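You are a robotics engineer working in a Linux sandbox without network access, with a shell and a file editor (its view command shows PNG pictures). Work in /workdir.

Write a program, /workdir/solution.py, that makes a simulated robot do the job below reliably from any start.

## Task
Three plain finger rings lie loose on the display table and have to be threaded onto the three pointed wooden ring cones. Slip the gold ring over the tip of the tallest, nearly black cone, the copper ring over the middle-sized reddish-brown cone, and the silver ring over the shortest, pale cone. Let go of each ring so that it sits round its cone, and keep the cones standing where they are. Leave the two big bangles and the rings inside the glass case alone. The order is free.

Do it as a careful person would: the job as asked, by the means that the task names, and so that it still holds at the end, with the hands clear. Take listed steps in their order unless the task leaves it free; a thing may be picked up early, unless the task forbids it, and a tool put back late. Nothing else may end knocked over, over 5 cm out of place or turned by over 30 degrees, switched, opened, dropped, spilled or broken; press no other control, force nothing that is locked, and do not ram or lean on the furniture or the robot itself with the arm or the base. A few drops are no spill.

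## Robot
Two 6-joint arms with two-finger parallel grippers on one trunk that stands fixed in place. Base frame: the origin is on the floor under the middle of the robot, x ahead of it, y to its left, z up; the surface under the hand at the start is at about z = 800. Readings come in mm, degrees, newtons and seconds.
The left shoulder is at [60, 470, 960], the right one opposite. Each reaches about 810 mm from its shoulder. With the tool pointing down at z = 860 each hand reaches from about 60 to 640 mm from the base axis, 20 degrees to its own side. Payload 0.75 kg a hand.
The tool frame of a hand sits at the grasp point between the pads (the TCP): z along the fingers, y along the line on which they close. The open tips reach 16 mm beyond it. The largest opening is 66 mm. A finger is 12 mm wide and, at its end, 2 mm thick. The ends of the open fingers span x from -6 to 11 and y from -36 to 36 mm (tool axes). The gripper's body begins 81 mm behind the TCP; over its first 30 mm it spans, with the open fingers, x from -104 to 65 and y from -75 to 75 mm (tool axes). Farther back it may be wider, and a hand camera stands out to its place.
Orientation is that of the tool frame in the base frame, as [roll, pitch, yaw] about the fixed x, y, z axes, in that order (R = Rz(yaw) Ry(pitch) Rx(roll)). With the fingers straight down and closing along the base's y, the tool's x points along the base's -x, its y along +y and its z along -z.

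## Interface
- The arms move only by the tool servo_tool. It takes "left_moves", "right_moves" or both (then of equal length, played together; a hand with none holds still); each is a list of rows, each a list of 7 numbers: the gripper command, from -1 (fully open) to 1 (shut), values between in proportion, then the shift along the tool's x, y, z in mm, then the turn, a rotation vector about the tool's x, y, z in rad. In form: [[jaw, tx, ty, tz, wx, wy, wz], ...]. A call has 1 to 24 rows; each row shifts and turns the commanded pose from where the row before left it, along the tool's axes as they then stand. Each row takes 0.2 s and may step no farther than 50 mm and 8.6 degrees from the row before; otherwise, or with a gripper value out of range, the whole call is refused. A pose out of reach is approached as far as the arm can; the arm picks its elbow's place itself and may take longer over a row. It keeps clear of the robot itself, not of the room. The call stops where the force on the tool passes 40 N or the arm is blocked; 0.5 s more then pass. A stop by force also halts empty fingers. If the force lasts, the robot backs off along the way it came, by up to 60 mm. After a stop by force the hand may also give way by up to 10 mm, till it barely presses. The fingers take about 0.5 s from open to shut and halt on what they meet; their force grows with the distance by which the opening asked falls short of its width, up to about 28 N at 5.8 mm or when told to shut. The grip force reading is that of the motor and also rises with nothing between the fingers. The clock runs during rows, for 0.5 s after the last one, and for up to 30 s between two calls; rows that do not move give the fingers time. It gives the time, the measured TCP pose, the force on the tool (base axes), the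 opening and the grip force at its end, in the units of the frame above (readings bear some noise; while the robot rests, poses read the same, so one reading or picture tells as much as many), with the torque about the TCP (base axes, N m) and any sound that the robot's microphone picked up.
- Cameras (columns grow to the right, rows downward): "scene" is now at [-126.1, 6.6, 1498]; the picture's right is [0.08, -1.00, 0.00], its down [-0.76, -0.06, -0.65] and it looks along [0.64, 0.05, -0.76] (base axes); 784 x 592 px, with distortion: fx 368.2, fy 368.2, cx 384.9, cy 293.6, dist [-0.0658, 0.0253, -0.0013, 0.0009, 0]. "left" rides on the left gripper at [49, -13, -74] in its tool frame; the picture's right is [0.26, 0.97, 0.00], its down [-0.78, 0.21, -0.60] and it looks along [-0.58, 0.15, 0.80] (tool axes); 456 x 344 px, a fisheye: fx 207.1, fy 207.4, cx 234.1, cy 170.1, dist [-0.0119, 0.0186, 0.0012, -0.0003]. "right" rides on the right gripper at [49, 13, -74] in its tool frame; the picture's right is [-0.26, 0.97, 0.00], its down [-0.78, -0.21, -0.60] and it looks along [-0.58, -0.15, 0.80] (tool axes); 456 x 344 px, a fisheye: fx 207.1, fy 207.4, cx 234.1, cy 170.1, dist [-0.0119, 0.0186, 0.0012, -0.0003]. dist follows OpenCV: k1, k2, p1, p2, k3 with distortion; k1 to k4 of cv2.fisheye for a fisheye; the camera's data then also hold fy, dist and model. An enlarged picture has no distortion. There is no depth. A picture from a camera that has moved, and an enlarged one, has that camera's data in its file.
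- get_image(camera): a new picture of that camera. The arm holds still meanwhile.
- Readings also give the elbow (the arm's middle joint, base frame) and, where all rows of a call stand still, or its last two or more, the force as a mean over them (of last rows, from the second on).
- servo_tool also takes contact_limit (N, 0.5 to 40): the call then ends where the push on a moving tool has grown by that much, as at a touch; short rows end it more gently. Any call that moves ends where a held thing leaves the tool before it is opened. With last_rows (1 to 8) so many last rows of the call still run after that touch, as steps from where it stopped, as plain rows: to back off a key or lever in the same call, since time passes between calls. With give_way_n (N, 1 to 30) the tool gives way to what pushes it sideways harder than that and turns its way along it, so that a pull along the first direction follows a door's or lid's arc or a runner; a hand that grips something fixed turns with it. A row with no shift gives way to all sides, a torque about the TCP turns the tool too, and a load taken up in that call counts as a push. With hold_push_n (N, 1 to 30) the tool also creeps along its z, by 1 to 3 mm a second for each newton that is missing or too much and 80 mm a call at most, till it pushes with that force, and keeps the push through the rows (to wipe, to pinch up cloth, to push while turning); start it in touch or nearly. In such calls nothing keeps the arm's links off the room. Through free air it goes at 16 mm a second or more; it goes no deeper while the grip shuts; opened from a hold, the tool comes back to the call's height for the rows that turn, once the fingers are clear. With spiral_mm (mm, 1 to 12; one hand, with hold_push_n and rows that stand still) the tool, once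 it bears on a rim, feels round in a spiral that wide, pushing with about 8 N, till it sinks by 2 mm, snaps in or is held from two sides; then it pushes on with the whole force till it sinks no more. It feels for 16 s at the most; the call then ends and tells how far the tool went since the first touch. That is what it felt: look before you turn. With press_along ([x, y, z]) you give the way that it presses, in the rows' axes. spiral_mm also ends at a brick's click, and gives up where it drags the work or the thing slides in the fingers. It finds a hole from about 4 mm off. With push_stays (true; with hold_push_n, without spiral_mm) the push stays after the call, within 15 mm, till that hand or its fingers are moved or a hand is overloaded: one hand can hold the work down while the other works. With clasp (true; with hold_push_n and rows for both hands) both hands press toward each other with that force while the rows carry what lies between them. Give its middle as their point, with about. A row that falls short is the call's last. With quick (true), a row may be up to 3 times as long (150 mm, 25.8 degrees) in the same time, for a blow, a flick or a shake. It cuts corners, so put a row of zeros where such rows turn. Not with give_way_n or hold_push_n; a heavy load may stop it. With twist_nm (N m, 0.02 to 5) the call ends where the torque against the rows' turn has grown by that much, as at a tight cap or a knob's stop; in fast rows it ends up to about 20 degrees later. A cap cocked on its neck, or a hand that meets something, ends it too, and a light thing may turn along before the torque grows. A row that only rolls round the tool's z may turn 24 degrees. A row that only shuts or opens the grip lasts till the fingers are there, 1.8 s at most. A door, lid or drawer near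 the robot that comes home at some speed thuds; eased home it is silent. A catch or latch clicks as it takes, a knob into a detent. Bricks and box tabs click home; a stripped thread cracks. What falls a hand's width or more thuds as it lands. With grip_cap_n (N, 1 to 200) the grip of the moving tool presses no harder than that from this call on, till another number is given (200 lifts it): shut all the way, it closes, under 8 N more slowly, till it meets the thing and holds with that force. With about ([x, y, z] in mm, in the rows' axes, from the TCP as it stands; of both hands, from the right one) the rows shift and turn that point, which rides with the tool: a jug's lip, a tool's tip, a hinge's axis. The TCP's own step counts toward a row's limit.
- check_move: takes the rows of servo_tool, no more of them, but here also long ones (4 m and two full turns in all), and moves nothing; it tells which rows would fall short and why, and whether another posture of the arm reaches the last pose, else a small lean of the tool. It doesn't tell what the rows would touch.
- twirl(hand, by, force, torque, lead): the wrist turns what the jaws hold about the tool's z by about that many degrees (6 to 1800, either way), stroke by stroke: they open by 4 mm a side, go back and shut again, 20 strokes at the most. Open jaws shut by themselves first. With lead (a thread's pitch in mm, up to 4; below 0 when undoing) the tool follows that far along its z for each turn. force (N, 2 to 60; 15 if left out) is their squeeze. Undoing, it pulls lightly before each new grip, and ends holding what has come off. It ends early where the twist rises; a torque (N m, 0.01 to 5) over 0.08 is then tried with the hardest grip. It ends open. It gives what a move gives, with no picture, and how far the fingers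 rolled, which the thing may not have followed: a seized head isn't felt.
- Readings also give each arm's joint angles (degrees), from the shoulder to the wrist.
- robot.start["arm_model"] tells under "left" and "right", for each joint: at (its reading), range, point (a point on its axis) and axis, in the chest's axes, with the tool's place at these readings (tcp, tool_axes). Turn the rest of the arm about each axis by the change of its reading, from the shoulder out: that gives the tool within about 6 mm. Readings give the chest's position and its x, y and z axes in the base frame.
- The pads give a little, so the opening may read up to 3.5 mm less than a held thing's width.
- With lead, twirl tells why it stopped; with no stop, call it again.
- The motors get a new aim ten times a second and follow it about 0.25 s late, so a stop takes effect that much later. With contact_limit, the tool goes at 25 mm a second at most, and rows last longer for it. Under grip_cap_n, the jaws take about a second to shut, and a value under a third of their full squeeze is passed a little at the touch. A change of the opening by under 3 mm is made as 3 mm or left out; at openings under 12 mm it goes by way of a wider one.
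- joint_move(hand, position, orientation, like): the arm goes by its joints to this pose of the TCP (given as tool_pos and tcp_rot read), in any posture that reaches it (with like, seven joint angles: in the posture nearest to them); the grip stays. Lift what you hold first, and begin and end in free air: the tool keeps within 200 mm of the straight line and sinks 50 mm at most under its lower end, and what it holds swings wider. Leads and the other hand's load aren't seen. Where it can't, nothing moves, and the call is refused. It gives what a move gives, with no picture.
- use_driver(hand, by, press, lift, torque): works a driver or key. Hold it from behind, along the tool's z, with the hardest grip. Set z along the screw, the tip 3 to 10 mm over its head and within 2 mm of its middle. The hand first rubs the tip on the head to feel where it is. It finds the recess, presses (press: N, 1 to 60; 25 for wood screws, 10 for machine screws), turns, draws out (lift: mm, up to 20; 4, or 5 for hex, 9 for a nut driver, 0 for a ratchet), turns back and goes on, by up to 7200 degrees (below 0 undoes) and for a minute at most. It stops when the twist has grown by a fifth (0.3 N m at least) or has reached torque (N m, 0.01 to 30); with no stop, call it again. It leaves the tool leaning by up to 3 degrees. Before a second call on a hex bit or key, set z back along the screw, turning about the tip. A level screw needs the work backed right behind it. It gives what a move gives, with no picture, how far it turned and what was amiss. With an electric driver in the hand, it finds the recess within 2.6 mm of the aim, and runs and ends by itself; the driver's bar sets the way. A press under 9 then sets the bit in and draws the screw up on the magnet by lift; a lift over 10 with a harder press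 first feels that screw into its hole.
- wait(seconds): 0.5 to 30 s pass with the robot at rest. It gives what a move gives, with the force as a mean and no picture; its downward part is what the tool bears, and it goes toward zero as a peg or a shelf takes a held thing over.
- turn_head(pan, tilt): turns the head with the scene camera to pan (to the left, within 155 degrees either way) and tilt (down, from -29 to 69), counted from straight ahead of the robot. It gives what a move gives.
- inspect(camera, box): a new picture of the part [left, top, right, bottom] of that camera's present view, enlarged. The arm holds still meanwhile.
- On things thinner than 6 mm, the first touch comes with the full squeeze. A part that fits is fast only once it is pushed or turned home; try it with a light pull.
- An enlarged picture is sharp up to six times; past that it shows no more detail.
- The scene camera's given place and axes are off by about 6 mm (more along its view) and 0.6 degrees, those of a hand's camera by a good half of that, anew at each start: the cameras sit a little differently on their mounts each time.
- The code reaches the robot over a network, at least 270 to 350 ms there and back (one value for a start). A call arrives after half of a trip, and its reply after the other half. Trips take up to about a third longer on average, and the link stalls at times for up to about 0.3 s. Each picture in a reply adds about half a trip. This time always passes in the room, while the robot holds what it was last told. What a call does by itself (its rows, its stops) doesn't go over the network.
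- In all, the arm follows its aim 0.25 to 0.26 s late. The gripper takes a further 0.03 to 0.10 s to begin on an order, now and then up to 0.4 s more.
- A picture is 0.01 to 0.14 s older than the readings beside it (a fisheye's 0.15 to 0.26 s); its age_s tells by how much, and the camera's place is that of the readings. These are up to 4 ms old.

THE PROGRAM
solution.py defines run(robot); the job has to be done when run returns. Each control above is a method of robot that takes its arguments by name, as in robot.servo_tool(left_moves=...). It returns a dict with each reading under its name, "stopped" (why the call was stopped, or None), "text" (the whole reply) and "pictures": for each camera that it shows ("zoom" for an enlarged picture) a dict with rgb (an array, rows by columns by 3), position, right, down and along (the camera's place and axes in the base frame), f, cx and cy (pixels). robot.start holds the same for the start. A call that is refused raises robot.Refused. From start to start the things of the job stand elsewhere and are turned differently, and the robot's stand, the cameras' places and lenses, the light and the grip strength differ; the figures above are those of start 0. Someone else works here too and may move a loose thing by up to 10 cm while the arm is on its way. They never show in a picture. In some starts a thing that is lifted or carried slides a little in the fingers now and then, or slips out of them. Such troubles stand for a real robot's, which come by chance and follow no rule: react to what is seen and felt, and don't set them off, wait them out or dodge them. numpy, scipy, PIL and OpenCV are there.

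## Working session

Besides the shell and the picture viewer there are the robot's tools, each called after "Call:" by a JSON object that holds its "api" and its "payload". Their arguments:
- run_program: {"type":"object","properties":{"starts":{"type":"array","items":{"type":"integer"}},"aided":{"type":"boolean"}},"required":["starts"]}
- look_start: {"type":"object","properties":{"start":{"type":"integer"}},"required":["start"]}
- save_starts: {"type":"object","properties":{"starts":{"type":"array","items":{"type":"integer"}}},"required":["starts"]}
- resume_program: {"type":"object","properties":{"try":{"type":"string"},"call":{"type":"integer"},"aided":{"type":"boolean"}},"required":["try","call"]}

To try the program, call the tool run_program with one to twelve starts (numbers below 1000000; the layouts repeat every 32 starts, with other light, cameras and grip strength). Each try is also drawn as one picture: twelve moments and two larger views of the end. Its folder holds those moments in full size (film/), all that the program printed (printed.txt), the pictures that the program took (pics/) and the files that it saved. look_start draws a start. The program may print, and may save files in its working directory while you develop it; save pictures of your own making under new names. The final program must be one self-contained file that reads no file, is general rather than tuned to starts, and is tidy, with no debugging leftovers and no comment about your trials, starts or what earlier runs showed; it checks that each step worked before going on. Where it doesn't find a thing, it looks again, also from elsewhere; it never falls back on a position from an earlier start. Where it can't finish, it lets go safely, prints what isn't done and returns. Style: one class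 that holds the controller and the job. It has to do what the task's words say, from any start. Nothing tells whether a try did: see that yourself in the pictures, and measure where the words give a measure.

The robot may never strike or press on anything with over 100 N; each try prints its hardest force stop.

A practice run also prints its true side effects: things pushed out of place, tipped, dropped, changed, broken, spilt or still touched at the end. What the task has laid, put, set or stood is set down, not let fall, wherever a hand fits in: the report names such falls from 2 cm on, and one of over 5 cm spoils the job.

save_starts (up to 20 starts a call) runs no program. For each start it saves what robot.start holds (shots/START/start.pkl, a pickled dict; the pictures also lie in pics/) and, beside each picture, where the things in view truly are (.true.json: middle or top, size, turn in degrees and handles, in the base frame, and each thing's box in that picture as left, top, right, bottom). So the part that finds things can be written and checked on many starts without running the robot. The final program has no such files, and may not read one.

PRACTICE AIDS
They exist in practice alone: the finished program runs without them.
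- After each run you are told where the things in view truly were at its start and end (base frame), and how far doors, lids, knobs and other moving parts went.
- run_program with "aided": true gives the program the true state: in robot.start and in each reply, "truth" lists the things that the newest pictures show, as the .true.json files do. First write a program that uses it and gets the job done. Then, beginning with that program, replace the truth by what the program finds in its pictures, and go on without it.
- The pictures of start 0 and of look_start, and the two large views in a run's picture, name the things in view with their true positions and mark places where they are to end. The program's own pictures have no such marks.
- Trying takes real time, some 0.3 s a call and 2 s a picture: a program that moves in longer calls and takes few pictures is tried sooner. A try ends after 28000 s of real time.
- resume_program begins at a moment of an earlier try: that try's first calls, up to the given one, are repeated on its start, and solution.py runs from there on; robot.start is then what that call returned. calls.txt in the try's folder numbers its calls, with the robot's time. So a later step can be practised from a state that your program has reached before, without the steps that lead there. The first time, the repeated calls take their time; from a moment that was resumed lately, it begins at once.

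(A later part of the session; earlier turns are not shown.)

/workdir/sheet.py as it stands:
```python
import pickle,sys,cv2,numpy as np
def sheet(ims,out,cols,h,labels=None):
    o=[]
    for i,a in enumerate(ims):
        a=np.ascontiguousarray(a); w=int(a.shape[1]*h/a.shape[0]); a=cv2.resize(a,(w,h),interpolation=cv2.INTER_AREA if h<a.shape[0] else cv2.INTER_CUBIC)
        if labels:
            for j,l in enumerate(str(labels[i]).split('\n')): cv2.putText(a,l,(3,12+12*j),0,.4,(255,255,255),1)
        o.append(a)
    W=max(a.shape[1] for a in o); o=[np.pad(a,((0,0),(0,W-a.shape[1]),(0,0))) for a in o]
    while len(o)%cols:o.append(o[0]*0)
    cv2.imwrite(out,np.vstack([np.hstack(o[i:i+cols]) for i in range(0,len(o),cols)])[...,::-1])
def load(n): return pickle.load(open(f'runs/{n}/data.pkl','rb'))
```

```bash
cd /workdir && cat src/dev.py; cat sv.py; cat t3.py; cat sm.py; ls runs | tail -20
```

```text
# ---- development wrapper ----
import pickle as _pk, sys as _sys, time as _time
np.set_printoptions(precision=1,suppress=True,linewidth=200)
_LOG=[];_FITS=[];_VIEWS=[];_MOVES=[]
def _log(*a): _LOG.append(' '.join(str(x) for x in a))
_print=print
def print(*a): _print(*a); _log('PRINT',*a)
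_mv=make_view
def make_view(picture,origin,axes):
    v=_mv(picture,origin,axes); v.id=len(_VIEWS)
    f=_sys._getframe(1); names=[]
    while f: names.append(f.f_code.co_name); f=f.f_back
    _VIEWS.append(dict(pic={k:picture[k] for k in('f','cx','cy')},png=cv2.imencode('.png',picture['rgb'])[1],origin=origin,axes=axes,by=[n for n in names if n not in('w','zoom','hand_view','head_view')][:2])); return v
_fit=fit
def fit(view,outline,guess,spread,slack=.5):
    p,s=_fit(view,outline,guess,spread,slack)
    if slack<.5:
        if _FITS[-1]['by']=='facets':
            if _FITS[-1]['sup']>=s: return p,s
            _FITS.pop()
        _FITS.append(dict(view=view.id,pose=p,sup=s,uv=trace(view,outline,p)[0][0],by='facets')); return p,s
    _FITS.append(dict(view=view.id,pose=p,sup=s,uv=trace(view,outline,p)[0][0],by=_sys._getframe(1).f_code.co_name))
    if _VIEWS[view.id]['by'][0]!='survey' or s>.45: _log('   fit',view.id,_VIEWS[view.id]['by'][0],_FITS[-1]['by'],p[:3],np.degrees(p[3:]),'%.2f'%s)
    return p,s
def _wrapf(name,keep=False):
    f=globals()[name]
    def w(*a,**k):
        if keep: _VIEWS[a[0].id].setdefault('calls',[]).append((name,a[1:],k))
        r=f(*a,**k)
        if not keep and (name!='ring_tint' or _FITS[-1]['sup']>.5): _log('   ',name,a[0].id,np.round(np.array(r,float),2).tolist())
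        return r
    globals()[name]=w
_wrapf('ring_tint');_wrapf('fit_cone',True);_wrapf('fit_ring',True)
def _wrap(name,after):
    f=getattr(RingThreader,name,None)
    if f is None: return
    def w(s,*a,**k):
        r=f(s,*a,**k); after(s,r,*a,**k); return r
    setattr(RingThreader,name,w)
_R={}
def _rd(s,r,reply):
    _R['r']=reply
    x=[l for l in reply['text'].split('\n') if not l.startswith(('left_','right_','t:','chest','head','left joints','right joints'))]
    if x: _log('TEXT',reply['t'],x)
_wrap('read',_rd)
def _mvlog(tag):
    def g(s,r,arm,goal,*a,**k):
        by=_sys._getframe(2).f_code.co_name; _MOVES.append((tag,by,a[1:],arm.grip-goal))
        _log(' ',_R['r']['t'],tag,by,arm.name[0],goal,'err',arm.grip-goal,'F',np.array(_R['r'][arm.name+'_wrist_force']).round(),'w',arm.width)
    return g
_wrap('glide',_mvlog('glide'));_wrap('nudge',_mvlog('nudge'));_wrap('hop',_mvlog('hop'))
_wrap('set_opening',lambda s,r,arm,o:_log('  opening',o,arm.width,_R['r'][arm.name+'_finger_force'],arm.grip))
_wrap('plan',lambda s,r,m:_log('PLAN',m,r[0].name,'lean %.0f'%np.degrees(r[1]),'twist %.0f'%np.degrees(np.arctan2(-r[2][0,1],r[2][1,1])-heading_to(r[0],s.rings[m].place)),'clutter',len(s.rings[m].clutter)))
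_wrap('survey',lambda s,r,*a,**k:_log('SURVEY',sorted(s.done),*[f'{t}{m[0]} {x.place[:2]} {x.score:.2f}' for t,D in(('R',s.rings),('C',s.cones)) for m,x in D.items()]))
_wrap('sight_ring',lambda s,r,arm,*a:_log('   ring-grip',(r[0][:3]-arm.grip)@arm.axes))
_wrap('sight_cone',lambda s,r,arm,*a:_log('   CONE',len(_VIEWS)-1,r[0][:3],np.degrees(r[0][3:]),'%.2f'%_FITS[-1]['sup'],'off',r[1],'held',s.load.top,np.degrees(arm.axes@s.load.axis)[:2]))
_wrap('let_go',lambda s,r:_log('LETGO'))
_wrap('level_by',lambda s,r,arm,*a:_log('   level',np.degrees(arm.tilt),r,'rel',r-arm.grip))
def run(robot):
    t=_time.process_time()
    try: RingThreader(robot).run()
    finally:
        _log('cpu',_time.process_time()-t)
        open('log.txt','w').write('\n'.join(_LOG)+'\n'); _pk.dump(dict(fits=_FITS,views=_VIEWS,moves=_MOVES),open('data.pkl','wb'))
import sys,cv2,numpy as np
from sheet import *
# usage: sv.py run out cols h ids... (id+ = no overlay)
d=load(sys.argv[1]); ims=[];L=[]
for a in sys.argv[5:]:
    i=int(a.rstrip('+')); v=d['views'][i]; im=cv2.imdecode(v['png'],1).copy(); l=f"{i} {v['by'][0]}"
    if not a.endswith('+'):
        for f in d['fits']:
            if f['view']==i and (f['sup']>.45 or v['by'][0]!='survey'):
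                for u in f['uv']: cv2.circle(im,(int(u[0]*16),int(u[1]*16)),16,(0,255,0),-1,cv2.LINE_AA,4)
                l+=' %.2f'%f['sup']
    ims.append(im);L.append(l)
sheet(ims,'v/'+sys.argv[2],int(sys.argv[3]),int(sys.argv[4]),L)
import sys,time; sys.path.insert(0,'src')
from main import *; from sheet import *
np.set_printoptions(precision=2,suppress=True,linewidth=200)
def getv(d,i):
    v=d['views'][i]; return make_view(dict(v['pic'],rgb=cv2.imdecode(v['png'],1)),v['origin'],v['axes'])
def rigid(parts):
    def outline(view,poses):
        R=turn(np.cross(UP,axis_of(poses)))
        return np.einsum('nij,pkj->npki',R,parts)+poses[:,None,None,:3]
    return outline
def facet(view,pose,height,phase,N=16,R=17.,r=3.,inner=False):
    a=phase+np.arange(N+1)*2*np.pi/N; c=np.c_[np.cos(a),np.sin(a),0*a]; F=c*R; T=c*r+UP*height
    eye=(view.origin-pose[:3])@turn(np.cross(UP,axis_of(pose)))
    seen=(np.cross(F[1:]-F[:-1],T[:-1]-F[:-1])*(eye-F[:-1])).sum(1)>0
    P=[pieces(T[k],T[k+1],1) for k in range(N)]+[pieces(F[k],F[k+1],6) for k in range(N) if seen[k]]+[pieces(F[k],T[k],24) for k in range(N) if seen[k]!=seen[k-1]]
    return rigid(np.vstack(P))
def resid(view,o,p):
    pts,n=trace(view,o,p); e,c=nearest_edges(view,pts[0],n[0],2.); m=((pts[0]-e)*n[0]).sum(1); return np.mean(c*np.exp(-(m/.35)**2))
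if __name__=='__main__':
  for run in('009_start0','010_start0','011_start0','014_start0'):
    d=load(run)
    for f in d['fits']:
        vv=d['views'][f['view']]
        if vv['by'][0]!='_sc' or f['sup']<.5: continue
        h=vv['calls'][0][1][1]; v=getv(d,f['view']); out=[]
        for N in (14,16,18,20):
            best=[]
            for ph in np.arange(8)/8*2*np.pi/N:
                o=facet(v,f['pose'],h,ph,N); p,s=fit(v,o,f['pose'],[5,5,5,.05,.05]); best.append((resid(v,o,p),ph,p))
            b=max(best,key=lambda x:x[0]); out.append(b)
        b=out[1]; print(run[:3],f['view'],h,f['pose'][:3],[round(float(x[0]),2) for x in out],'%.0f'%np.degrees(b[1]),b[2][:3]-f['pose'][:3],np.degrees(b[2][3:]))
import sys,glob,re
for f in sorted(glob.glob(f'runs/{sys.argv[1]}*/log.txt')):
    L=open(f).read().split('\n'); o=[]; hops=0; cone=''
    for l in L:
        if l.startswith('PLAN'): w=l.split(); o.append(f'\n   {w[1]} {w[2][0]} L{w[4]} T{w[6]}'); hops=0
        elif ' hop ' in l: hops+=1
        elif 'CONE' in l: cone=re.sub(r'\s+',' ',l[l.index('off'):])
        elif l.startswith('LETGO'): o.append(f'h{hops} {cone}')
        elif l.startswith(('TEXT','PRINT')) and 'Done' not in l: o.append('!'+l[5:200])
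    print(f.split('/')[1],L[-2][:8],*o)
006_start4
007_start4
008_start0
009_start0
010_start0
011_start0
012_start0
013_start0
014_start0
015_start0
015_start1
015_start4
016_start0
016_start1
017_start18
017_start2
017_start22
017_start24
017_start5
017_start9
```

```bash
cd /workdir && cat src/main.py | sed -n 515,840p
```

```text
    # Looking.

    def zoom(self, camera, lens, origin, axes, points, radius):
        """An enlarged view of what lies within the radius of one or more points."""
        local = (np.atleast_2d(points) - origin) @ axes.T
        matrix = np.array([[lens["f"], 0, lens["cx"]],
                           [0, lens.get("fy", lens["f"]), lens["cy"]], [0, 0, 1]])
        model = cv2.fisheye if lens.get("model") == "fisheye" else cv2
        pixels = model.projectPoints(local[:, None], np.zeros(3), np.zeros(3), matrix,
                                     np.array(lens.get("dist", np.zeros(4)), float))[0][:, 0]
        margins = lens["f"] * radius / np.linalg.norm(local, axis=1, keepdims=True)
        low, high = (pixels - margins).min(0), (pixels + margins).max(0)
        size = np.array(lens["rgb"].shape[1::-1])
        half = min((high - low).max() / size[0], 1) * size / 2
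        middle = np.clip((low + high) / 2, half, size - half)
        box = np.rint(np.r_[middle - half, middle + half]).astype(int).tolist()
        picture = self.robot.inspect(camera=camera, box=box)["pictures"]["zoom"]
        return make_view(picture, origin, axes)

    def head_view(self, point, radius):
        return self.zoom("scene", self.head, self.head["position"], picture_axes(self.head),
                         point, radius)

    def hand_view(self, arm, point, radius):
        return self.zoom(arm.name, arm.lens, arm.grip + arm.axes @ arm.eye,
                         arm.eye_axes @ arm.axes.T, point, radius)

    def calibrate_camera(self, arm):
        """Measures where the hand camera truly sits by looking at the fingertips."""
        view = self.zoom(arm.name, arm.lens, arm.eye, arm.eye_axes, np.zeros(3), arm.width / 2 + 28)
        outline = finger_outline(arm.width)
        pose = search(view, outline, np.zeros(5), grid(10, 0.5), 0.3, 16)
        pose, support = fit(view, outline, pose, [5, 5, 5, 0, 0])
        if support > 0.7:
            arm.eye, arm.calibrated = arm.eye - pose[:3], True

    def level_by(self, arm, pose):
        """Learns the hand's tilt error from a thing on the table; returns where that is."""
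        correction = np.cross(axis_of(pose), UP)
        arm.tilt = arm.tilt + correction @ turn(UP * heading_to(arm, arm.grip))
        arm.axes = turn(correction) @ arm.axes
        return arm.grip + turn(correction) @ (pose[:3] - arm.grip)

    def spot_things(self, view, middle, radius, depth=0.0, tilt=0.0):
        """Notes the loose rings and the cones that the view shows round the middle."""
        places = upright(middle) + grid(radius, 2.0)
        for place in likely_places(view, ring_outline(3), places + upright(UP * RING_HEIGHT), 5):
            pose, support = fit_ring(view, place, 2, depth)
            metal, miss = ring_metal(view, pose)
            visits = sum(np.linalg.norm(pose[:3] - empty) < 12 for empty in self.empty_places)
            known, score = self.rings.get(metal), support - miss - 0.15 * visits
            if score > (known.score if known else 0.48) and lies_on_wood(view, pose):
                self.rings[metal] = SimpleNamespace(place=pose[:3], score=score,
                                                    clutter=clutter_round(view, pose))
        typical = cone_outline(np.mean(list(CONE_HEIGHTS.values())), 3)
        for place in likely_places(view, typical, places, 5):
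            fits = {metal: fit_cone(view, place, height, 10, depth, tilt)
                    for metal, height in CONE_HEIGHTS.items()}
            metal, (pose, score) = max(fits.items(), key=lambda item: item[1][1])
            known = self.cones.get(metal)
            if score > (known.score if known else 0.65):
                self.cones[metal] = SimpleNamespace(place=pose[:3], score=score)

    def wears_ring(self, metal):
        foot, height = self.cones[metal].place, CONE_HEIGHTS[metal]
        view = self.head_view(foot + UP * height / 2, 90)
        tip = fit_cone(view, upright(foot), height, 15)[0][:3] + UP * height
        ring, support = fit_ring(view, upright(tip + UP * RING_HEIGHT), 3)
        return support > 0.5 and np.linalg.norm(ring[:2] - tip[:2]) < RING_INNER - CONE_TIP

    def all_found(self):
        rings = {*self.rings, *self.done, self.load and self.load.metal}
        return all(metal in self.cones and metal in rings for metal in CONE_HEIGHTS)

    def survey(self):
        """Finds everything anew, with the head camera and, if need be, with those on the hands."""
        self.park()
        if self.load and self.load.arm.width < 3:
            self.load = None
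        self.rings, self.cones = {}, {}
        for y in (-440, -220, 0, 220, 440):
            middle = np.array([390, y, TABLE_Z])
            self.spot_things(self.head_view(middle, 220), middle, 215)
        self.done = set(filter(self.wears_ring, self.cones))
        for arm in self.arms:
            for x, y in ((330, 400), (330, 220), (330, 50), (440, 130), (470, 330)):
                if self.all_found() or self.load:
                    break
                middle = np.array([x, np.sign(arm.shoulder[1]) * y, TABLE_Z])
                arm.opening = MAX_OPENING
                self.travel(arm, middle + UP * 170, tool_axes(heading_to(arm, middle), 0.2))
                self.spot_things(self.hand_view(arm, middle, 130), middle, 150, 12, 0.1)
            self.park()

    # Planning.

    def best_posture(self, arm, grip, lean, cones, clutter=()):
        """The cost and axes of the heading that is in reach and keeps clearest of things."""
        radii = np.r_[np.linspace(CONE_FOOT, CONE_TIP, 12)[:-1], RING_OUTER]
        balls = [[*(self.cones[metal].place + UP * z), radius] for metal in cones
                 for z, radius in zip(np.linspace(0, CONE_HEIGHTS[metal] - 3, 12), radii)]
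        low_things = [[*(point + UP * 12), 2.0] for point in clutter]
        options = [(np.inf, None)]
        for twist in np.radians(np.arange(-120, 121, 10)):
            axes = tool_axes(heading_to(arm, grip) + twist, lean)
            wrist = grip - axes @ (GRIP + UP * WRIST_LENGTH) - arm.shoulder
            spans = np.linalg.norm([wrist, wrist + UP * (TRAVEL_Z - grip[2])], axis=1)
            gap = clearance(grip, axes, balls)
            if WRIST_REACH[0] < spans.min() and spans.max() < WRIST_REACH[1] and gap > 2:
                cost = (abs(twist) + 0.02 * max(0, 25 - gap) ** 2
                        + 0.2 * max(0, 8 - clearance(grip, axes, low_things))
                        + 0.02 * max(0, spans.max() - WRIST_REACH[1] + 30))
                options.append((cost, axes))
        return min(options, key=lambda option: option[0])

    def posture_at_cone(self, arm, metal, lean):
        tip = self.cones[metal].place + UP * CONE_HEIGHTS[metal]
        return self.best_posture(arm, tip, lean, set(self.cones) - {metal})

    def plan(self, metal):
        """Picks an arm, and one lean for both ends of the trip so that the ring stays level.

        An arm that gets at the ring alone will do: it then brings the ring part of the way.
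        """
        ring, options = self.rings[metal], []
        for arm in self.arms:
            for lean in np.radians(np.arange(0, 41, 5)):
                cost, axes = self.best_posture(arm, ring.place - UP * RING_HEIGHT / 2, lean,
                                               self.cones, ring.clutter)
                cost += min(self.posture_at_cone(arm, metal, lean)[0], 10) + 4 * lean
                options.append((cost, arm, lean, axes))
        cost, arm, lean, axes = min(options, key=lambda option: option[0])
        if np.isinf(cost):
            raise RuntimeError("neither hand gets at the ring")
        return arm, lean, axes

    # The job.

    def sight_ring(self, arm, place, radius):
        """The pose of the ring that lies near this place, by the hand camera, and the view."""
        near = arm.grip[2] - place[2] < 40
        view = self.hand_view(arm, place, radius + 18)
        pose, support = fit_ring(view, upright(place), radius, min(radius, 14), 0.1 * near)
        if support < 0.55:
            raise RuntimeError("the ring is not where it was seen")
        return pose, view

    def pick(self, metal):
        """Comes down on the ring in stages, measuring it anew at each, and lifts it."""
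        arm, lean, axes = self.plan(metal)
        seen = self.rings[metal].place
        place = seen + arm.offset
        arm.opening, arm.squeeze = WORK_OPENING, FIRM_SQUEEZE
        self.travel(arm, at_height(place, TRAVEL_Z), axes)
        self.empty_places.append(seen)
        for radius, height in ((40, 60), (16, 22)):
            if not arm.calibrated:
                self.calibrate_camera(arm)
            place = self.sight_ring(arm, place, radius)[0][:3]
            self.reach(arm, place + UP * height, axes, 10, 4)
        pose, view = self.sight_ring(arm, place, 10)
        if ring_metal(view, pose)[0] != metal or not arm.calibrated:
            raise RuntimeError("the hand camera does not confirm the ring between the fingers")
        place = self.level_by(arm, pose)
        arm.offset = place - seen
        self.straddle(arm, place, lean, axes)
        self.set_opening(arm, 0)
        if abs(arm.width - 2 * RING_OUTER) > 3:
            self.set_opening(arm, WORK_OPENING)
            raise RuntimeError("the fingers missed the ring")
        self.load = SimpleNamespace(arm=arm, metal=metal, source=seen, trips=0, lean=lean,
                                    top=UP @ arm.axes * RING_HEIGHT / 2, axis=UP @ arm.axes)
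        self.rise(arm)

    def straddle(self, arm, place, lean, axes):
        """Sets the open fingertips lightly on the table, one on either side of the ring."""
        across, along = axes[:, 1], np.cross(UP, axes[:, 1])
        # A leaning fingertip reaches the table with one corner, so the ring goes nearer to that.
        shift = along * 4 * min(lean / 0.5, 1) + at_height(axes @ UP * RING_HEIGHT / 2, 0)
        drop = -(axes @ (FINGER_CORNERS[2] - GRIP))[2]
        to_stance = UP * (drop - RING_HEIGHT) - shift
        for _ in range(5):
            self.reach(arm, place + to_stance + UP * 10, axes, 4, 1.5)
            place = self.sight_ring(arm, place, 5)[0][:3]
            self.glide(arm, place + to_stance - UP, axes, 2, learn=False)
            for _ in range(4):
                place = self.sight_ring(arm, place, 5)[0][:3]
                miss = arm.grip - place - to_stance
                if abs(miss @ along) > 2 or abs(miss @ across) > 4:
                    break
                if miss[2] < 1.4:
                    return
                self.nudge(arm, arm.grip - UP * (miss[2] + 1), learn=False)
        raise RuntimeError("the fingertips did not come down beside the ring")

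    def sight_load(self, view):
        """The pose of the ring in the fingers, sought more widely if it has slid."""
        load, arm = self.load, self.load.arm
        top, axis = arm.grip + arm.axes @ load.top, arm.axes @ load.axis
        pose, support = fit_ring(view, np.r_[top, axis[:2] / axis[2]], 2, 3, 0.05)
        if support < 0.8:
            along = np.cross(UP, arm.axes[:, 1])[:2]
            fits = [fit_ring(view, np.r_[top, along * slope], 8, 8, 0.1)
                    for slope in np.tan(np.radians(np.arange(-36, 37, 9)))]
            pose, support = max([(pose, support), *fits], key=lambda result: result[1])
        if support < 0.55:
            raise RuntimeError("the ring does not sit properly in the fingers")
        load.top, load.axis = (pose[:3] - arm.grip) @ arm.axes, axis_of(pose) @ arm.axes
        load.lean = np.arctan2(-load.axis[0], -load.axis[2])
        return pose

    def sight_cone(self, arm, foot, height, radius):
        """The cone's pose, and where the held ring's underside is, counted from the cone's tip."""
        view = self.hand_view(arm, [foot, arm.grip], radius + 17)
        ring = self.sight_load(view)
        cone, support = fit_cone(view, upright(foot), height, radius, min(radius, 14), radius / 300)
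        if support < 0.58:
            raise RuntimeError("the cone is not where it was seen")
        cone = fit_facets(view, cone, height, ring)
        return cone, ring[:3] - axis_of(ring) * RING_HEIGHT - cone[:3] - axis_of(cone) * height

    def threading_axes(self):
        """The hand's axes that hold the ring level over its cone, however it has slid."""
        load = self.load
        axes = self.posture_at_cone(load.arm, load.metal, load.lean)[1]
        if axes is None:
            load.trips = MAX_TRIPS
            raise RuntimeError("the hand does not get at the cone with this hold")
        return turn(np.cross(axes @ load.axis, UP)) @ axes

    def thread(self):
        """Centres the held ring over its cone, lowers it until the cone bears it and lets go."""
        load, arm = self.load, self.load.arm
        height, foot = CONE_HEIGHTS[load.metal], self.cones[load.metal].place + arm.offset
        load.trips += 1
        self.sight_load(self.hand_view(arm, arm.grip, 26))
        self.travel(arm, at_height(foot, TRAVEL_Z), self.threading_axes())
        radius = 30
        for _ in range(16):
            cone, offset = self.sight_cone(arm, foot, height, radius)
            aside, gap = np.linalg.norm(offset[:2]), offset[2]
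            slope = np.linalg.norm(arm.axes @ load.axis - axis_of(cone))
            if aside < 1.2 and gap < 0.4 and slope < 0.06 and np.linalg.norm(cone[3:]) < 0.017:
                self.let_go()
                return
            if gap > 2:
                foot = self.level_by(arm, cone)
            if aside > 6 or gap > 16 or slope >= 0.06:
                if gap < 6:
                    self.nudge(arm, arm.grip + UP * 8)
                axes, radius = self.threading_axes(), 9
                self.reach(arm, foot + UP * (height + RING_HEIGHT + 10) - axes @ load.top, axes, 6, 3)
            else:
                # In a light grip the ring slides up the fingers before it can tilt the cone.
                arm.squeeze, radius = LIGHT_SQUEEZE, 5
                self.hop(arm, arm.grip - offset + UP * (3.5 if gap > 6 or aside > 2.2 else -1.5))
        raise RuntimeError("the ring does not come to rest over the tip")

    def put_down(self):
        """Lays the held ring on a free spot, as near as may be to halfway to its cone."""
        load, arm = self.load, self.load.arm
        ends = np.array([load.source, self.cones.get(load.metal, SimpleNamespace(place=load.source)).place])
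        things = np.array([thing.place for thing in [*self.cones.values(), *self.rings.values()]])
        for shift in sorted(grid(300, 10)[:, :3], key=np.linalg.norm):
            spot = at_height(ends.mean(0), TABLE_Z + RING_HEIGHT) + shift
            if abs(shift[0]) > np.ptp(ends[:, 0]) / 2 or any(np.linalg.norm(spot - thing) < 55 for thing in things):
                continue
            axes = self.best_posture(arm, spot, np.clip(load.lean, 0, 0.7), self.cones)[1]
            if axes is not None:
                break
        else:
            raise RuntimeError("there is no free spot for the ring")
        goal = spot + arm.offset - axes @ load.top
        self.travel(arm, at_height(goal, TRAVEL_Z), axes)
        self.reach(arm, goal + UP * 15, axes, 10, 2)
        arm.squeeze = LIGHT_SQUEEZE
        self.glide(arm, goal - UP * 3, axes, 2, learn=False)
        self.let_go()

    def let_go(self):
        arm, self.load = self.load.arm, None
        self.set_opening(arm, WORK_OPENING)
        self.rise(arm)

    def advance(self, metal):
        """Takes this ring as far toward its cone as it can go in one trip."""
        if self.load and (self.load.trips >= MAX_TRIPS or metal not in self.cones):
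            self.put_down()
        elif self.load:
            self.thread()
        elif metal in self.rings and metal in self.cones:
            self.pick(metal)
            self.thread()
        else:
            raise RuntimeError(f"the {metal} ring or its cone is nowhere to be seen")

    def attempt(self, step, *arguments):
        """Runs a step and tells whether it worked."""
        try:
            step(*arguments)
            return True
        except (RuntimeError, np.linalg.LinAlgError, self.robot.Refused) as trouble:
            print(f"Trouble: {trouble}.")
            return False

    def run(self):
        self.robot.turn_head(pan=0, tilt=55)
        self.head = self.robot.get_image(camera="scene")["pictures"]["scene"]
        tries = dict.fromkeys(CONE_HEIGHTS, 0)
        while any(self.attempt(self.survey) for _ in range(3)):
            waiting = [metal for metal in tries if metal not in self.done and tries[metal] < MAX_TRIES]
            metal = self.load.metal if self.load else min(waiting, key=tries.get, default=None)
            if metal not in waiting:
                break
            tries[metal] += 1
            self.attempt(self.advance, metal)
        if self.load:
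            self.attempt(self.put_down)
        self.attempt(self.park)
        for metal in CONE_HEIGHTS:
            print(f"Done: the {metal} ring is on its cone." if metal in self.done
                  else f"Not done: the {metal} ring is not on its cone.")


def run(robot):
    RingThreader(robot).run()
```

```bash
cd /workdir && head -70 runs/017_start18/log.txt | cut -c1-220
```

```text
  6.7 glide travel l [ 300.1  470.2 1029.8] err [-0.4  0.3  0.9] F [13. -2.  4.] w 66.0
  12.4 glide travel r [ 300.1 -469.8 1029.8] err [-1.2  0.1 -1.7] F [ 3.  1. -9.] w 66.0
   fit 0 survey fit_ring [ 511.8 -506.8  805. ] [-0.  0.] 0.50
   fit 0 survey fit_cone [ 497.3 -624.1  800. ] [-0.1 -0.2] 0.45
   fit 1 survey fit_ring [321.7 -82.5 805. ] [ 0. -0.] 0.76
    ring_tint 1 [-0.0, -0.02]
   fit 1 survey fit_ring [482.1 -23.2 805. ] [ 0. -0.] 0.82
    ring_tint 1 [-0.44, -0.67]
   fit 1 survey fit_cone [401.7 -83.2 800. ] [-0.2 -0.7] 0.93
   fit 2 survey fit_ring [303.8  85.4 805. ] [0. 0.] 0.88
    ring_tint 2 [-0.18, -0.73]
   fit 2 survey fit_ring [321.7 -82.5 805. ] [ 0. -0.] 0.71
    ring_tint 2 [-0.0, -0.02]
   fit 2 survey fit_ring [482.1 -23.2 805. ] [ 0. -0.] 0.81
    ring_tint 2 [-0.43, -0.67]
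   fit 2 survey fit_cone [453.9 154.4 800. ] [-0.1  0. ] 0.53
   fit 2 survey fit_cone [453.9 154.4 800. ] [-0.1  1. ] 0.74
   fit 2 survey fit_cone [453.9 154.3 800. ] [-0.4 -0.7] 1.00
   fit 2 survey fit_cone [414.4  90.5 800. ] [-0.1  0. ] 0.52
   fit 2 survey fit_cone [414.2  90.4 800. ] [-0.2 -0.7] 0.94
   fit 2 survey fit_cone [414.3  90.6 800. ] [-0.2  0.7] 0.55
   fit 2 survey fit_cone [401.7 -83.1 800. ] [-0.2 -0.7] 0.90
   fit 2 survey fit_cone [460.4 155.1 800. ] [-0.1  0.8] 0.46
   fit 3 survey fit_ring [303.8  85.4 805. ] [0. 0.] 0.89
    ring_tint 3 [-0.18, -0.73]
   fit 3 survey fit_cone [453.9 154.3 800. ] [-0.1 -0.1] 0.55
   fit 3 survey fit_cone [453.9 154.4 800. ] [-0.2  1. ] 0.73
   fit 3 survey fit_cone [453.8 154.3 800. ] [-0.3 -0.7] 1.00
   fit 3 survey fit_cone [414.4  90.6 800. ] [-0. -0.] 0.52
   fit 3 survey fit_cone [414.3  90.4 800. ] [-0.2 -0.7] 0.96
   fit 3 survey fit_cone [414.3  90.6 800. ] [-0.2  0.8] 0.57
   fit 3 survey fit_cone [460.7 155.1 800. ] [-0.   0.8] 0.48
   fit 5 wears_ring fit_cone [401.8 -83.3 800. ] [-0.5 -0.8] 0.86
   fit 5 wears_ring fit_ring [406.5 -85.6 855. ] [-0. -0.] 0.11
   fit 6 wears_ring fit_cone [453.7 154.  800. ] [-0.3 -0.7] 0.96
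   fit 6 wears_ring fit_ring [450.2 158.3 890. ] [ 0. -0.] 0.14
   fit 7 wears_ring fit_cone [414.1  90.2 800. ] [-0.3 -0.8] 0.89
   fit 7 wears_ring fit_ring [413.   95.1 875. ] [-0.  0.] 0.07
SURVEY [] Rs [321.7 -82.5] 0.74 Rc [482.1 -23.2] 0.71 Rg [303.8  85.4] 0.87 Cs [401.7 -83.2] 0.93 Cg [453.9 154.3] 1.00 Cc [414.3  90.4] 0.96
PLAN silver right lean 0 twist -20 clutter 0
  31.1 glide travel r [321.7 -82.5 925. ] err [0.1 1.8 0.7] F [-10. -17.  -3.] w 36.0
   fit 8 calibrate_camera calibrate_camera [-2.7  3.  -6.1] [-0. -0.] 1.00
   fit 9 sight_ring fit_ring [319.7 -96.8 806. ] [0. 0.] 0.88
   ring-grip [ 12.  -10.7 119.7]
  36.8 glide reach r [319.7 -96.8 866. ] err [-0.6  3.1  1.7] F [0. 3. 6.] w 36.0
   fit 10 sight_ring fit_ring [322.4 -94.8 806. ] [0. 0.] 0.92
   ring-grip [-1.4 -2.3 61.7]
  40.4 glide reach r [322.4 -94.8 828. ] err [-0.5 -0.8  0.1] F [1. 3. 5.] w 36.0
   fit 11 sight_ring fit_ring [323.3 -93.7 807.2] [2.5 0.7] 0.95
   ring-grip [-2.   0.7 20.9]
    ring_tint 11 [-0.01, -0.02]
   level [-1.6 -2.   0. ] [324.2 -93.5 807.3] rel [  2.3   2.1 -20.7]
  44.1 glide reach r [324.2 -93.5 814.8] err [-0.1 -1.1 -0.4] F [-11. -13.   2.] w 36.0
   fit 12 sight_ring fit_ring [323.8 -93.2 807.9] [-0.   0.3] 0.98
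   ring-grip [-0.7  1.3  6.5]
  48.2 glide straddle r [323.8 -93.2 804.4] err [-0.2 -0.   1.7] F [ -5. -10.   5.] w 36.0
   fit 13 sight_ring fit_ring [323.7 -92.9 808. ] [-0.1  0.4] 0.95
   ring-grip [-0.2  0.1 -1.9]
  opening 0 19.9 12.5 [325.9 -96.6 805.8]
  57.2 glide reach r [325.9 -96.6 925. ] err [ 0.2 -0.7 -5. ] F [  0.   1. -10.] w 19.9
   fit 14 thread fit_ring [326.1 -97.3 922.1] [0.3 0.9] 0.96
  60.6 glide travel r [404.2 -94.2 925. ] err [-1.1  0.  -0.9] F [-17. -18.  -4.] w 19.9
   fit 15 sight_cone fit_ring [403.1 -94.3 926.3] [0.1 0.5] 0.88
   fit 15 sight_cone fit_cone [404.3 -94.5 799.2] [0.4 0.8] 0.87
   CONE 15 [404.1 -94.8 800.6] [0.1 0.7] 0.55 off [-1.1 -0.2 70.7] held [ 0.1 -0.1 -2.2] [0.1 0.5]
   level [-1.2 -2.7  0. ] [404.4 -93.2 800.7] rel [   1.3    1.  -123.4]
  66.8 glide reach r [404.4 -93.1 863.4] err [-0.4  0.5 -0.5] F [3. 3. 6.] w 19.9
   fit 16 sight_cone fit_ring [404.1 -92.5 865. ] [ 0.1 -0.5] 0.94
   fit 16 sight_cone fit_cone [404.  -92.6 801.8] [-0.1 -0.2] 0.82
   CONE 16 [403.7 -92.8 802.8] [-0.3 -0.3] 0.64 off [0.6 0.6 7.2] held [-0.1 -0.1 -2.1] [ 0.1 -0.5]
```

```bash
cd /workdir && grep -v "survey\|ring_tint\|wears" runs/017_start18/log.txt | sed -n 38,100p | cut -c1-160
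```

```text
   CONE 17 [403.4 -93.  802.3] [ 0.1 -0. ] 0.58 off [0.6 0.5 5.7] held [-0.1 -0.1 -2.1] [ 0.4 -0.5]
   level [-1.3 -2.3  0. ] [403.5 -93.1 802.3] rel [ -0.5  -0.4 -58.6]
  75.9 hop thread r [403.4 -93.1 853.7] err [-0.   1.   2.5] F [7. 7. 4.] w 20.4
   fit 18 sight_cone fit_ring [403.5 -92.2 858.2] [ 0.1 -0.7] 0.94
   fit 18 sight_cone fit_cone [403.7 -93.  802. ] [ 0.  -0.1] 0.82
   CONE 18 [403.5 -93.2 802.5] [-0. -0.] 0.69 off [-0.   1.1  0.7] held [-0.1 -0.1 -2.1] [ 0.1 -0.7]
  80.5 hop thread r [403.4 -93.3 854. ] err [-1.   0.1  1.1] F [ 9. 11.  6.] w 20.4
   fit 19 sight_cone fit_ring [402.5 -93.1 857.4] [-0.  0.] 0.95
   fit 19 sight_cone fit_cone [403.7 -92.9 802.1] [ 0. -0.] 0.83
   CONE 19 [403.5 -93.1 802.5] [-0.  0.] 0.71 off [-1.  -0.1 -0.1] held [-0.  -0.1 -2.3] [-0.  0.]
  opening 36.0 36.2 0.1 [402.5 -93.  855.1]
  87.8 glide reach r [402.5 -93.  925. ] err [ 1.1  0.5 -1.8] F [ 1. -0. -8.] w 36.2
LETGO
  94.8 glide travel r [ 300.1 -469.8 1029.8] err [-3.1 -0.7  2.5] F [13.  0.  5.] w 36.2
SURVEY ['silver'] Rc [482.1 -23.2] 0.73 Rs [442.4 -89.8] 0.69 Rg [303.8  85.4] 0.89 Cs [401.9 -83.1] 0.90 Cg [453.9 154.3] 1.00 Cc [414.3  90.4] 0.96
PLAN copper left lean 30 twist 20 clutter 99
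  115.5 glide travel l [482.1 -23.2 925. ] err [-2.2 -1.6 -8.7] F [-4.  5.  2.] w 36.0
   fit 28 calibrate_camera calibrate_camera [-4.6 -1.   0.7] [-0. -0.] 0.87
   fit 29 sight_ring fit_ring [484.  -35.1 810.8] [-0. -0.] 0.81
   ring-grip [43.7 -8.7 96.3]
  120.8 glide reach l [484.  -35.1 870.8] err [ 0.3 -2.8  8.1] F [ 5. -6.  7.] w 36.0
  123.6 glide reach l [484.  -35.1 870.8] err [-1.1 -0.4 -1.7] F [  7. -10.   6.] w 36.0
   fit 30 sight_ring fit_ring [481.1 -36.  809.9] [-0.  0.] 0.56
   ring-grip [30.7 -1.4 50.7]
  127.2 glide reach l [481.1 -36.  831.9] err [ 0.6 -0.7  1.7] F [ 1. -0.  4.] w 36.0
   fit 31 sight_ring fit_ring [479.6 -36.8 807.7] [-3.4  0.4] 0.98
   ring-grip [14.4 -1.1 21.5]
   level [-2.3  2.4  0. ] [478.1 -36.6 807.9] rel [ -3.6   0.  -25.6]
  131.4 glide reach l [480.5 -38.  817.5] err [-0.7 -0.3 -1.9] F [1. 0. 2.] w 36.0
  133.4 nudge reach l [480.5 -38.  817.5] err [-0.5  1.  -2.3] F [ 3. -3.  1.] w 36.0
  135.3 nudge reach l [480.5 -38.  817.5] err [-0.9  1.4 -2.6] F [-6.  7. -1.] w 36.0
  137.2 nudge reach l [480.5 -38.  817.5] err [1.1 0.2 1.6] F [-11.  16.   1.] w 36.0
  139.1 nudge reach l [480.5 -38.  817.5] err [ 0.6  0.1 -0.6] F [  8. -12.   3.] w 36.0
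   fit 32 sight_ring fit_ring [476.8 -38.1 808.4] [ 0.3 -0.1] 0.94
   ring-grip [ 7.2 -2.3  5.5]
  143.3 glide straddle l [479.2 -39.4 807. ] err [0.5 0.  3.8] F [ 2. -3.  6.] w 36.0
   fit 33 sight_ring fit_ring [476.4 -38.1 808.6] [ 0.4 -0. ] 0.99
   ring-grip [ 4.1 -0.5  0.1]
  146.0 nudge straddle l [479.7 -39.4 807.2] err [ 0.3 -0.4  2.8] F [  9. -17.   8.] w 36.5
   fit 34 sight_ring fit_ring [476.5 -38.2 808.8] [ 0.2 -0.2] 0.99
   ring-grip [ 3.9 -0.3 -0.9]
  148.7 nudge straddle l [480.  -39.8 807.4] err [-0.3 -0.1  2.7] F [  8. -15.   8.] w 36.5
   fit 35 sight_ring fit_ring [476.4 -38.4 808.7] [ 0.3 -0.1] 0.97
   ring-grip [ 3.8 -0.3 -0.8]
  151.2 nudge straddle l [479.7 -39.9 807.3] err [-0.2 -0.2  2.6] F [  8. -14.   9.] w 36.7
   fit 36 sight_ring fit_ring [476.3 -38.5 808.5] [ 0.3 -0.1] 0.96
   ring-grip [ 3.7 -0.2 -0.7]
  153.8 nudge straddle l [479.4 -40.1 807.1] err [-0.1 -0.   2.9] F [  8. -15.   8.] w 36.5
  156.6 glide reach l [478.7 -39.9 818.1] err [0.  1.6 0.4] F [-15.  24.   2.] w 36.0
  158.5 nudge reach l [478.7 -39.9 818.1] err [ 0.4 -0.5  0.4] F [ 5. -8.  3.] w 36.0
   fit 37 sight_ring fit_ring [476.8 -38.2 808.7] [ 0.2 -0.1] 0.94
   ring-grip [7.7 0.8 6.8]
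  162.9 glide straddle l [479.2 -39.5 807.3] err [0.5 0.1 2.5] F [-12.  19.   6.] w 36.2
   fit 38 sight_ring fit_ring [476.5 -38.3 808.6] [ 0.4 -0.2] 0.98
   ring-grip [ 3.5 -0.5 -0.6]
  165.4 nudge straddle l [479.7 -39.4 807.1] err [ 0.2 -0.5  2.5] F [ 10. -16.   7.] w 36.5
   fit 39 sight_ring fit_ring [476.6 -38.2 808.5] [ 0.3 -0.2] 0.98
   ring-grip [ 3.7 -0.1 -0.9]
  168.1 nudge straddle l [479.8 -39.9 807.1] err [ 0.  -0.1  2.4] F [-1. -3.  9.] w 36.5
   fit 40 sight_ring fit_ring [476.6 -38.3 808.5] [ 0.3 -0.2] 0.99
   ring-grip [ 3.7 -0.1 -1. ]
  170.6 nudge straddle l [479.8 -40.  807. ] err [-0.  -0.   2.5] F [ 4. -8.  7.] w 36.5
   fit 41 sight_ring fit_ring [476.6 -38.3 808.4] [ 0.3 -0.2] 0.99
```

```bash
cd /workdir && python sv.py 017_start18 a.png 2 500 28 34 8 13 && grep -h "calibrate_camera" runs/01[5-7]*/log.txt | cut -c1-120
```

```text
   fit 5 calibrate_camera calibrate_camera [-2.7  2.3  2.5] [-0. -0.] 0.97
   fit 5 calibrate_camera calibrate_camera [-0.4  0.1 -3. ] [-0. -0.] 1.00
   fit 58 calibrate_camera calibrate_camera [ 1.6 -0.9 -0.1] [0. 0.] 1.00
   fit 8 calibrate_camera calibrate_camera [-2.7  3.  -6.1] [-0. -0.] 1.00
   fit 28 calibrate_camera calibrate_camera [-4.6 -1.   0.7] [-0. -0.] 0.87
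   fit 8 calibrate_camera calibrate_camera [-0.8  1.9 -3.4] [-0. -0.] 1.00
   fit 58 calibrate_camera calibrate_camera [-0.7 -4.9 -0.7] [-0.  0.] 1.00
   fit 9 calibrate_camera calibrate_camera [-4.  -4.9  2.9] [-0. -0.] 1.00
   fit 21 calibrate_camera calibrate_camera [-3.5  0.2  1. ] [-0.  0.] 0.98
   fit 8 calibrate_camera calibrate_camera [ 2.9 -4.7 -4.1] [ 0. -0.] 0.92
   fit 20 calibrate_camera calibrate_camera [ 1.5 -2.1  1.5] [-0. -0.] 0.98
   fit 8 calibrate_camera calibrate_camera [-5.1 -1.6  0.4] [-0.  0.] 0.85
   fit 8 calibrate_camera calibrate_camera [ 1.1 -2.6 -3.8] [-0.  0.] 1.00
```

View /workdir/v/a.png

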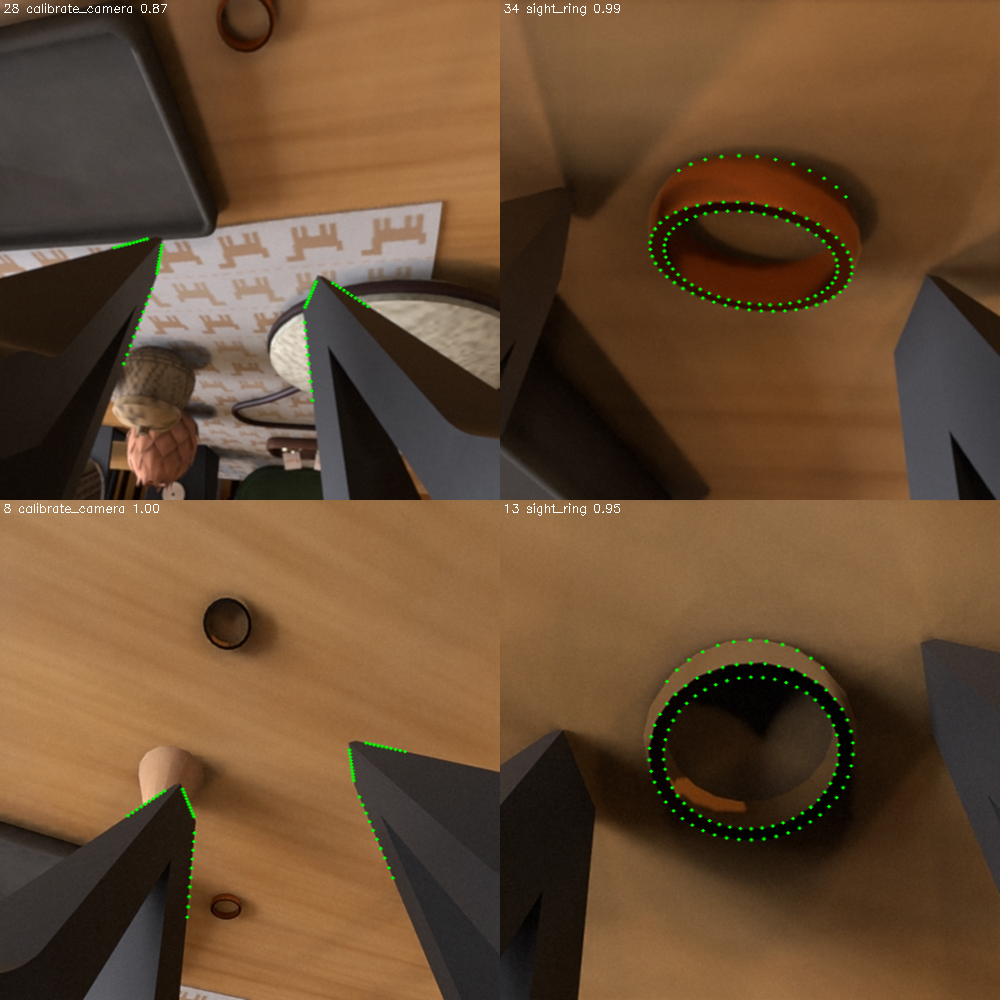

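```bash
cd /workdir && grep -v "survey\|ring_tint\|wears" runs/017_start18/log.txt | awk '/PLAN gold/{c++} c==1' | head -40 | cut -c1-160; grep -c . runs/017_start18/log.txt; grep "PLAN\|PRINT" runs/017_start18/log.txt | cut -c1-100 | head -20
```

```text
PLAN gold left lean 0 twist 0 clutter 0
  250.1 glide travel l [299.8  71.9 925. ] err [-3.9 -0.1 -3.4] F [-9. 19. -5.] w 36.0
   fit 58 sight_ring fit_ring [301.3  72.2 802.1] [ 0. -0.] 0.92
   ring-grip [ -3.5   3.6 119.5]
  254.4 glide reach l [301.3  72.2 862.1] err [-2.5 -2.1  0.5] F [ 1. -5.  7.] w 36.0
   fit 59 sight_ring fit_ring [300.8  72.  802.6] [ 0. -0.] 0.95
   ring-grip [ 0.6  2.5 59.9]
  258.1 glide reach l [300.8  72.  824.6] err [-0.3 -0.7 -0. ] F [ 2. -4.  6.] w 36.0
   fit 60 sight_ring fit_ring [300.6  72.3 802.9] [ 0.7 -0. ] 0.97
   ring-grip [ 0.8  0.5 21.7]
   level [-1.7  2.1  0. ] [300.9  72.3 802.9] rel [  0.4   1.  -21.7]
  261.9 glide reach l [300.9  72.3 810.4] err [ 0.1 -0.4  0.4] F [ 1. -5.  6.] w 36.0
   fit 61 sight_ring fit_ring [300.7  72.1 803. ] [-0.1 -0. ] 0.98
   ring-grip [ 0.3 -0.2  7.8]
  266.4 glide straddle l [300.7  72.1 799.5] err [0.7 0.2 2.5] F [ 2. -5. 11.] w 36.0
   fit 62 sight_ring fit_ring [300.3  72.1 802.9] [-0.2 -0. ] 0.96
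   ring-grip [ 0.4 -1.  -1. ]
  269.0 nudge straddle l [301.4  72.3 799.4] err [-0.  -0.1  2.6] F [  6. -12.  11.] w 36.0
   fit 63 sight_ring fit_ring [300.3  71.9 802.9] [-0.2  0.1] 0.97
   ring-grip [ 0.3 -1.  -0.9]
  271.5 nudge straddle l [301.4  72.2 799.4] err [ 0.1 -0.   2.7] F [  5. -10.  12.] w 36.2
   fit 64 sight_ring fit_ring [300.3  71.9 802.9] [-0.2 -0.1] 0.95
   ring-grip [ 0.4 -1.  -0.8]
  274.1 nudge straddle l [301.4  72.2 799.4] err [-0.   0.   2.8] F [  5. -10.  10.] w 36.2
   fit 65 sight_ring fit_ring [300.2  71.9 803. ] [-0.   0.1] 0.97
   ring-grip [ 0.4 -1.1 -0.8]
  276.7 nudge straddle l [301.4  72.2 799.5] err [-0.1 -0.1  2.9] F [  6. -12.  10.] w 36.2
  279.5 glide reach l [300.2  71.9 810.5] err [ 1.  -0.2  0.6] F [-5.  8. -5.] w 36.0
   fit 66 sight_ring fit_ring [300.8  72.2 803.3] [-0.2  0.1] 0.95
   ring-grip [ 0.7 -0.2  7.9]
  284.0 glide straddle l [300.8  72.2 799.8] err [ 0.6 -0.1  2.4] F [ 0. -4. 11.] w 36.0
   fit 67 sight_ring fit_ring [300.5  72.  803.1] [0. 0.] 0.97
   ring-grip [ 0.4 -0.8 -0.9]
  286.6 nudge straddle l [301.4  72.1 799.6] err [0.1 0.1 2.6] F [  4. -12.  11.] w 36.0
   fit 68 sight_ring fit_ring [300.6  72.1 803. ] [-0.3 -0. ] 0.95
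   ring-grip [ 0.3 -0.8 -0.9]
  289.3 nudge straddle l [301.5  72.2 799.5] err [ 0.  -0.   2.6] F [  4. -10.  11.] w 36.0
   fit 69 sight_ring fit_ring [300.6  72.  803. ] [-0.2  0. ] 0.99
   ring-grip [ 0.3 -0.9 -0.9]
  292.0 nudge straddle l [301.5  72.2 799.5] err [0.  0.  2.6] F [  4. -10.  13.] w 36.0
2546
PLAN silver right lean 0 twist -20 clutter 0
PLAN copper left lean 30 twist 20 clutter 99
PRINT Trouble: the fingertips did not come down beside the ring.
PLAN gold left lean 0 twist 0 clutter 0
PRINT Trouble: the fingertips did not come down beside the ring.
PLAN copper left lean 30 twist 20 clutter 98
PRINT Trouble: the fingertips did not come down beside the ring.
PLAN gold left lean 0 twist 0 clutter 0
PRINT Trouble: the fingertips did not come down beside the ring.
PLAN copper left lean 30 twist -10 clutter 114
PRINT Trouble: the fingertips did not come down beside the ring.
PLAN gold left lean 0 twist 0 clutter 0
PRINT Trouble: the fingertips did not come down beside the ring.
PLAN copper left lean 30 twist -10 clutter 114
PRINT Trouble: the fingertips did not come down beside the ring.
PRINT Trouble: the gold ring or its cone is nowhere to be seen.
PRINT Trouble: the copper ring or its cone is nowhere to be seen.
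PRINT Trouble: the gold ring or its cone is nowhere to be seen.
PRINT Trouble: the copper ring or its cone is nowhere to be seen.
PRINT Trouble: the gold ring or its cone is nowhere to be seen.
```

```bash
cd /workdir && grep "SURVEY\|wears_ring\|PLAN\|PRINT" runs/017_start22/log.txt | cut -c1-220 | head -50
```

```text
   fit 5 wears_ring fit_cone [439.2 -55.2 800. ] [0.3 0.5] 0.67
   fit 5 wears_ring fit_ring [440.3 -59.1 855. ] [0. 0.] 0.27
   fit 6 wears_ring fit_cone [343.6  98.5 800. ] [-0.5 -0.2] 0.51
   fit 6 wears_ring fit_ring [345.8  99.7 875. ] [-0. -0.] 0.05
SURVEY [] Rs [315.1 -67.3] 0.72 Rg [449.3 151.8] 0.69 Rc [484.1  67.2] 0.68 Cs [440. -55.] 0.74 Cc [344.3  98.4] 0.75 Cg [484.3 255.9] 0.83
PLAN silver right lean 10 twist -0 clutter 0
PRINT Trouble: the ring is not where it was seen.
   fit 17 wears_ring fit_cone [439.2 -55.2 800. ] [0.4 0.5] 0.66
   fit 17 wears_ring fit_ring [440.5 -56.  855. ] [ 0. -0.] 0.21
   fit 18 wears_ring fit_cone [343.8  98.6 800. ] [-0.7 -0.2] 0.48
   fit 18 wears_ring fit_ring [345.6 100.4 875. ] [-0.  0.] 0.07
SURVEY [] Rs [ 298.1 -122. ] 0.64 Rg [449.4 151.8] 0.75 Rc [484.1  67.2] 0.68 Cs [440.1 -55. ] 0.73 Cc [344.4  98.4] 0.74 Cg [485.6 255.7] 0.86
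PLAN copper left lean 15 twist -0 clutter 0
   fit 37 wears_ring fit_cone [439.4 -55.3 800. ] [0.2 0.4] 0.66
   fit 37 wears_ring fit_ring [440.4 -59.5 855. ] [ 0. -0.] 0.24
   fit 38 wears_ring fit_cone [343.7  98.5 800. ] [-0.7 -0.3] 0.50
   fit 38 wears_ring fit_ring [343.6  98.1 875. ] [-0. -0.] 0.48
SURVEY [] Rs [ 297.9 -122.1] 0.58 Rg [449.3 151.8] 0.71 Rc [397.3 108.4] 0.54 Cs [440.2 -54.9] 0.75 Cc [364.5 102.7] 0.79 Cg [487.1 260.7] 0.80
PLAN gold left lean 0 twist 0 clutter 0
   fit 56 wears_ring fit_cone [439.4 -55.3 800. ] [0.2 0.4] 0.68
   fit 56 wears_ring fit_ring [440.4 -56.9 855. ] [-0.  0.] 0.23
   fit 57 wears_ring fit_cone [466.7 243.  800. ] [ 0.3 -0.9] 0.46
   fit 57 wears_ring fit_ring [471.8 245.5 875. ] [0. 0.] 0.35
SURVEY [] Rs [ 327.9 -136.5] 0.74 Cs [461.2 -66.1] 0.93 Cc [364.5 100.7] 0.76 Cg [489.2 251.7] 0.94
PLAN silver right lean 10 twist 0 clutter 0
   fit 84 wears_ring fit_cone [466.6 243.  800. ] [ 0.3 -0.7] 0.46
   fit 84 wears_ring fit_ring [471.6 245.  875. ] [0. 0.] 0.25
   fit 85 wears_ring fit_cone [439.5 -55.2 800. ] [0.  0.5] 0.60
   fit 85 wears_ring fit_ring [440.1 -54.5 855. ] [-0. -0.] 0.49
SURVEY [] Rs [484.4 -58.7] 0.76 Rc [397.3 108.4] 0.54 Rg [548.1 275. ] 0.62 Cc [362.8 104. ] 0.76 Cs [440.3 -54.9] 0.70 Cg [486.2 260.3] 0.79
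PLAN copper left lean 15 twist -120 clutter 0
PRINT Trouble: the ring is not where it was seen.
   fit 94 wears_ring fit_cone [439.4 -55.2 800. ] [-0.   0.5] 0.65
   fit 94 wears_ring fit_ring [440.1 -54.5 855. ] [-0. -0.] 0.50
   fit 95 wears_ring fit_cone [343.4  98.4 800. ] [-0.5 -0.2] 0.49
   fit 95 wears_ring fit_ring [343.6  98.1 875. ] [-0. -0.] 0.51
SURVEY ['copper'] Rs [484.3 -58.6] 0.76 Cs [457.5 -56.2] 0.93 Cc [344.2  98.2] 0.80 Cg [489.2 252.1] 0.98
PRINT Trouble: the gold ring or its cone is nowhere to be seen.
   fit 111 wears_ring fit_cone [343.9  98.5 800. ] [-0.8 -0.3] 0.47
   fit 111 wears_ring fit_ring [343.6  98.1 875. ] [-0. -0.] 0.49
   fit 112 wears_ring fit_cone [439.5 -55.2 800. ] [0.  0.5] 0.61
   fit 112 wears_ring fit_ring [440.2 -54.5 855. ] [-0. -0.] 0.54
SURVEY ['silver'] Rs [484.4 -58.7] 0.76 Rg [547.9 274.9] 0.57 Cc [365.3 100.2] 0.77 Cs [457.  -56.2] 0.87 Cg [488.9 251.8] 0.98
PRINT Trouble: the copper ring or its cone is nowhere to be seen.
   fit 128 wears_ring fit_cone [439.5 -55.2 800. ] [-0.   0.5] 0.60
   fit 128 wears_ring fit_ring [440.2 -54.5 855. ] [-0. -0.] 0.51
   fit 129 wears_ring fit_cone [343.4  98.4 800. ] [-0.5 -0.2] 0.52
   fit 129 wears_ring fit_ring [343.5  98.2 875. ] [-0. -0.] 0.48
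SURVEY ['silver'] Rs [484.4 -58.7] 0.79 Rg [548.1 275. ] 0.57 Cs [457.5 -56.2] 0.91 Cc [354.1 104.5] 0.91 Cg [489.1 251.7] 0.97
PLAN gold left lean 15 twist -120 clutter 109
```

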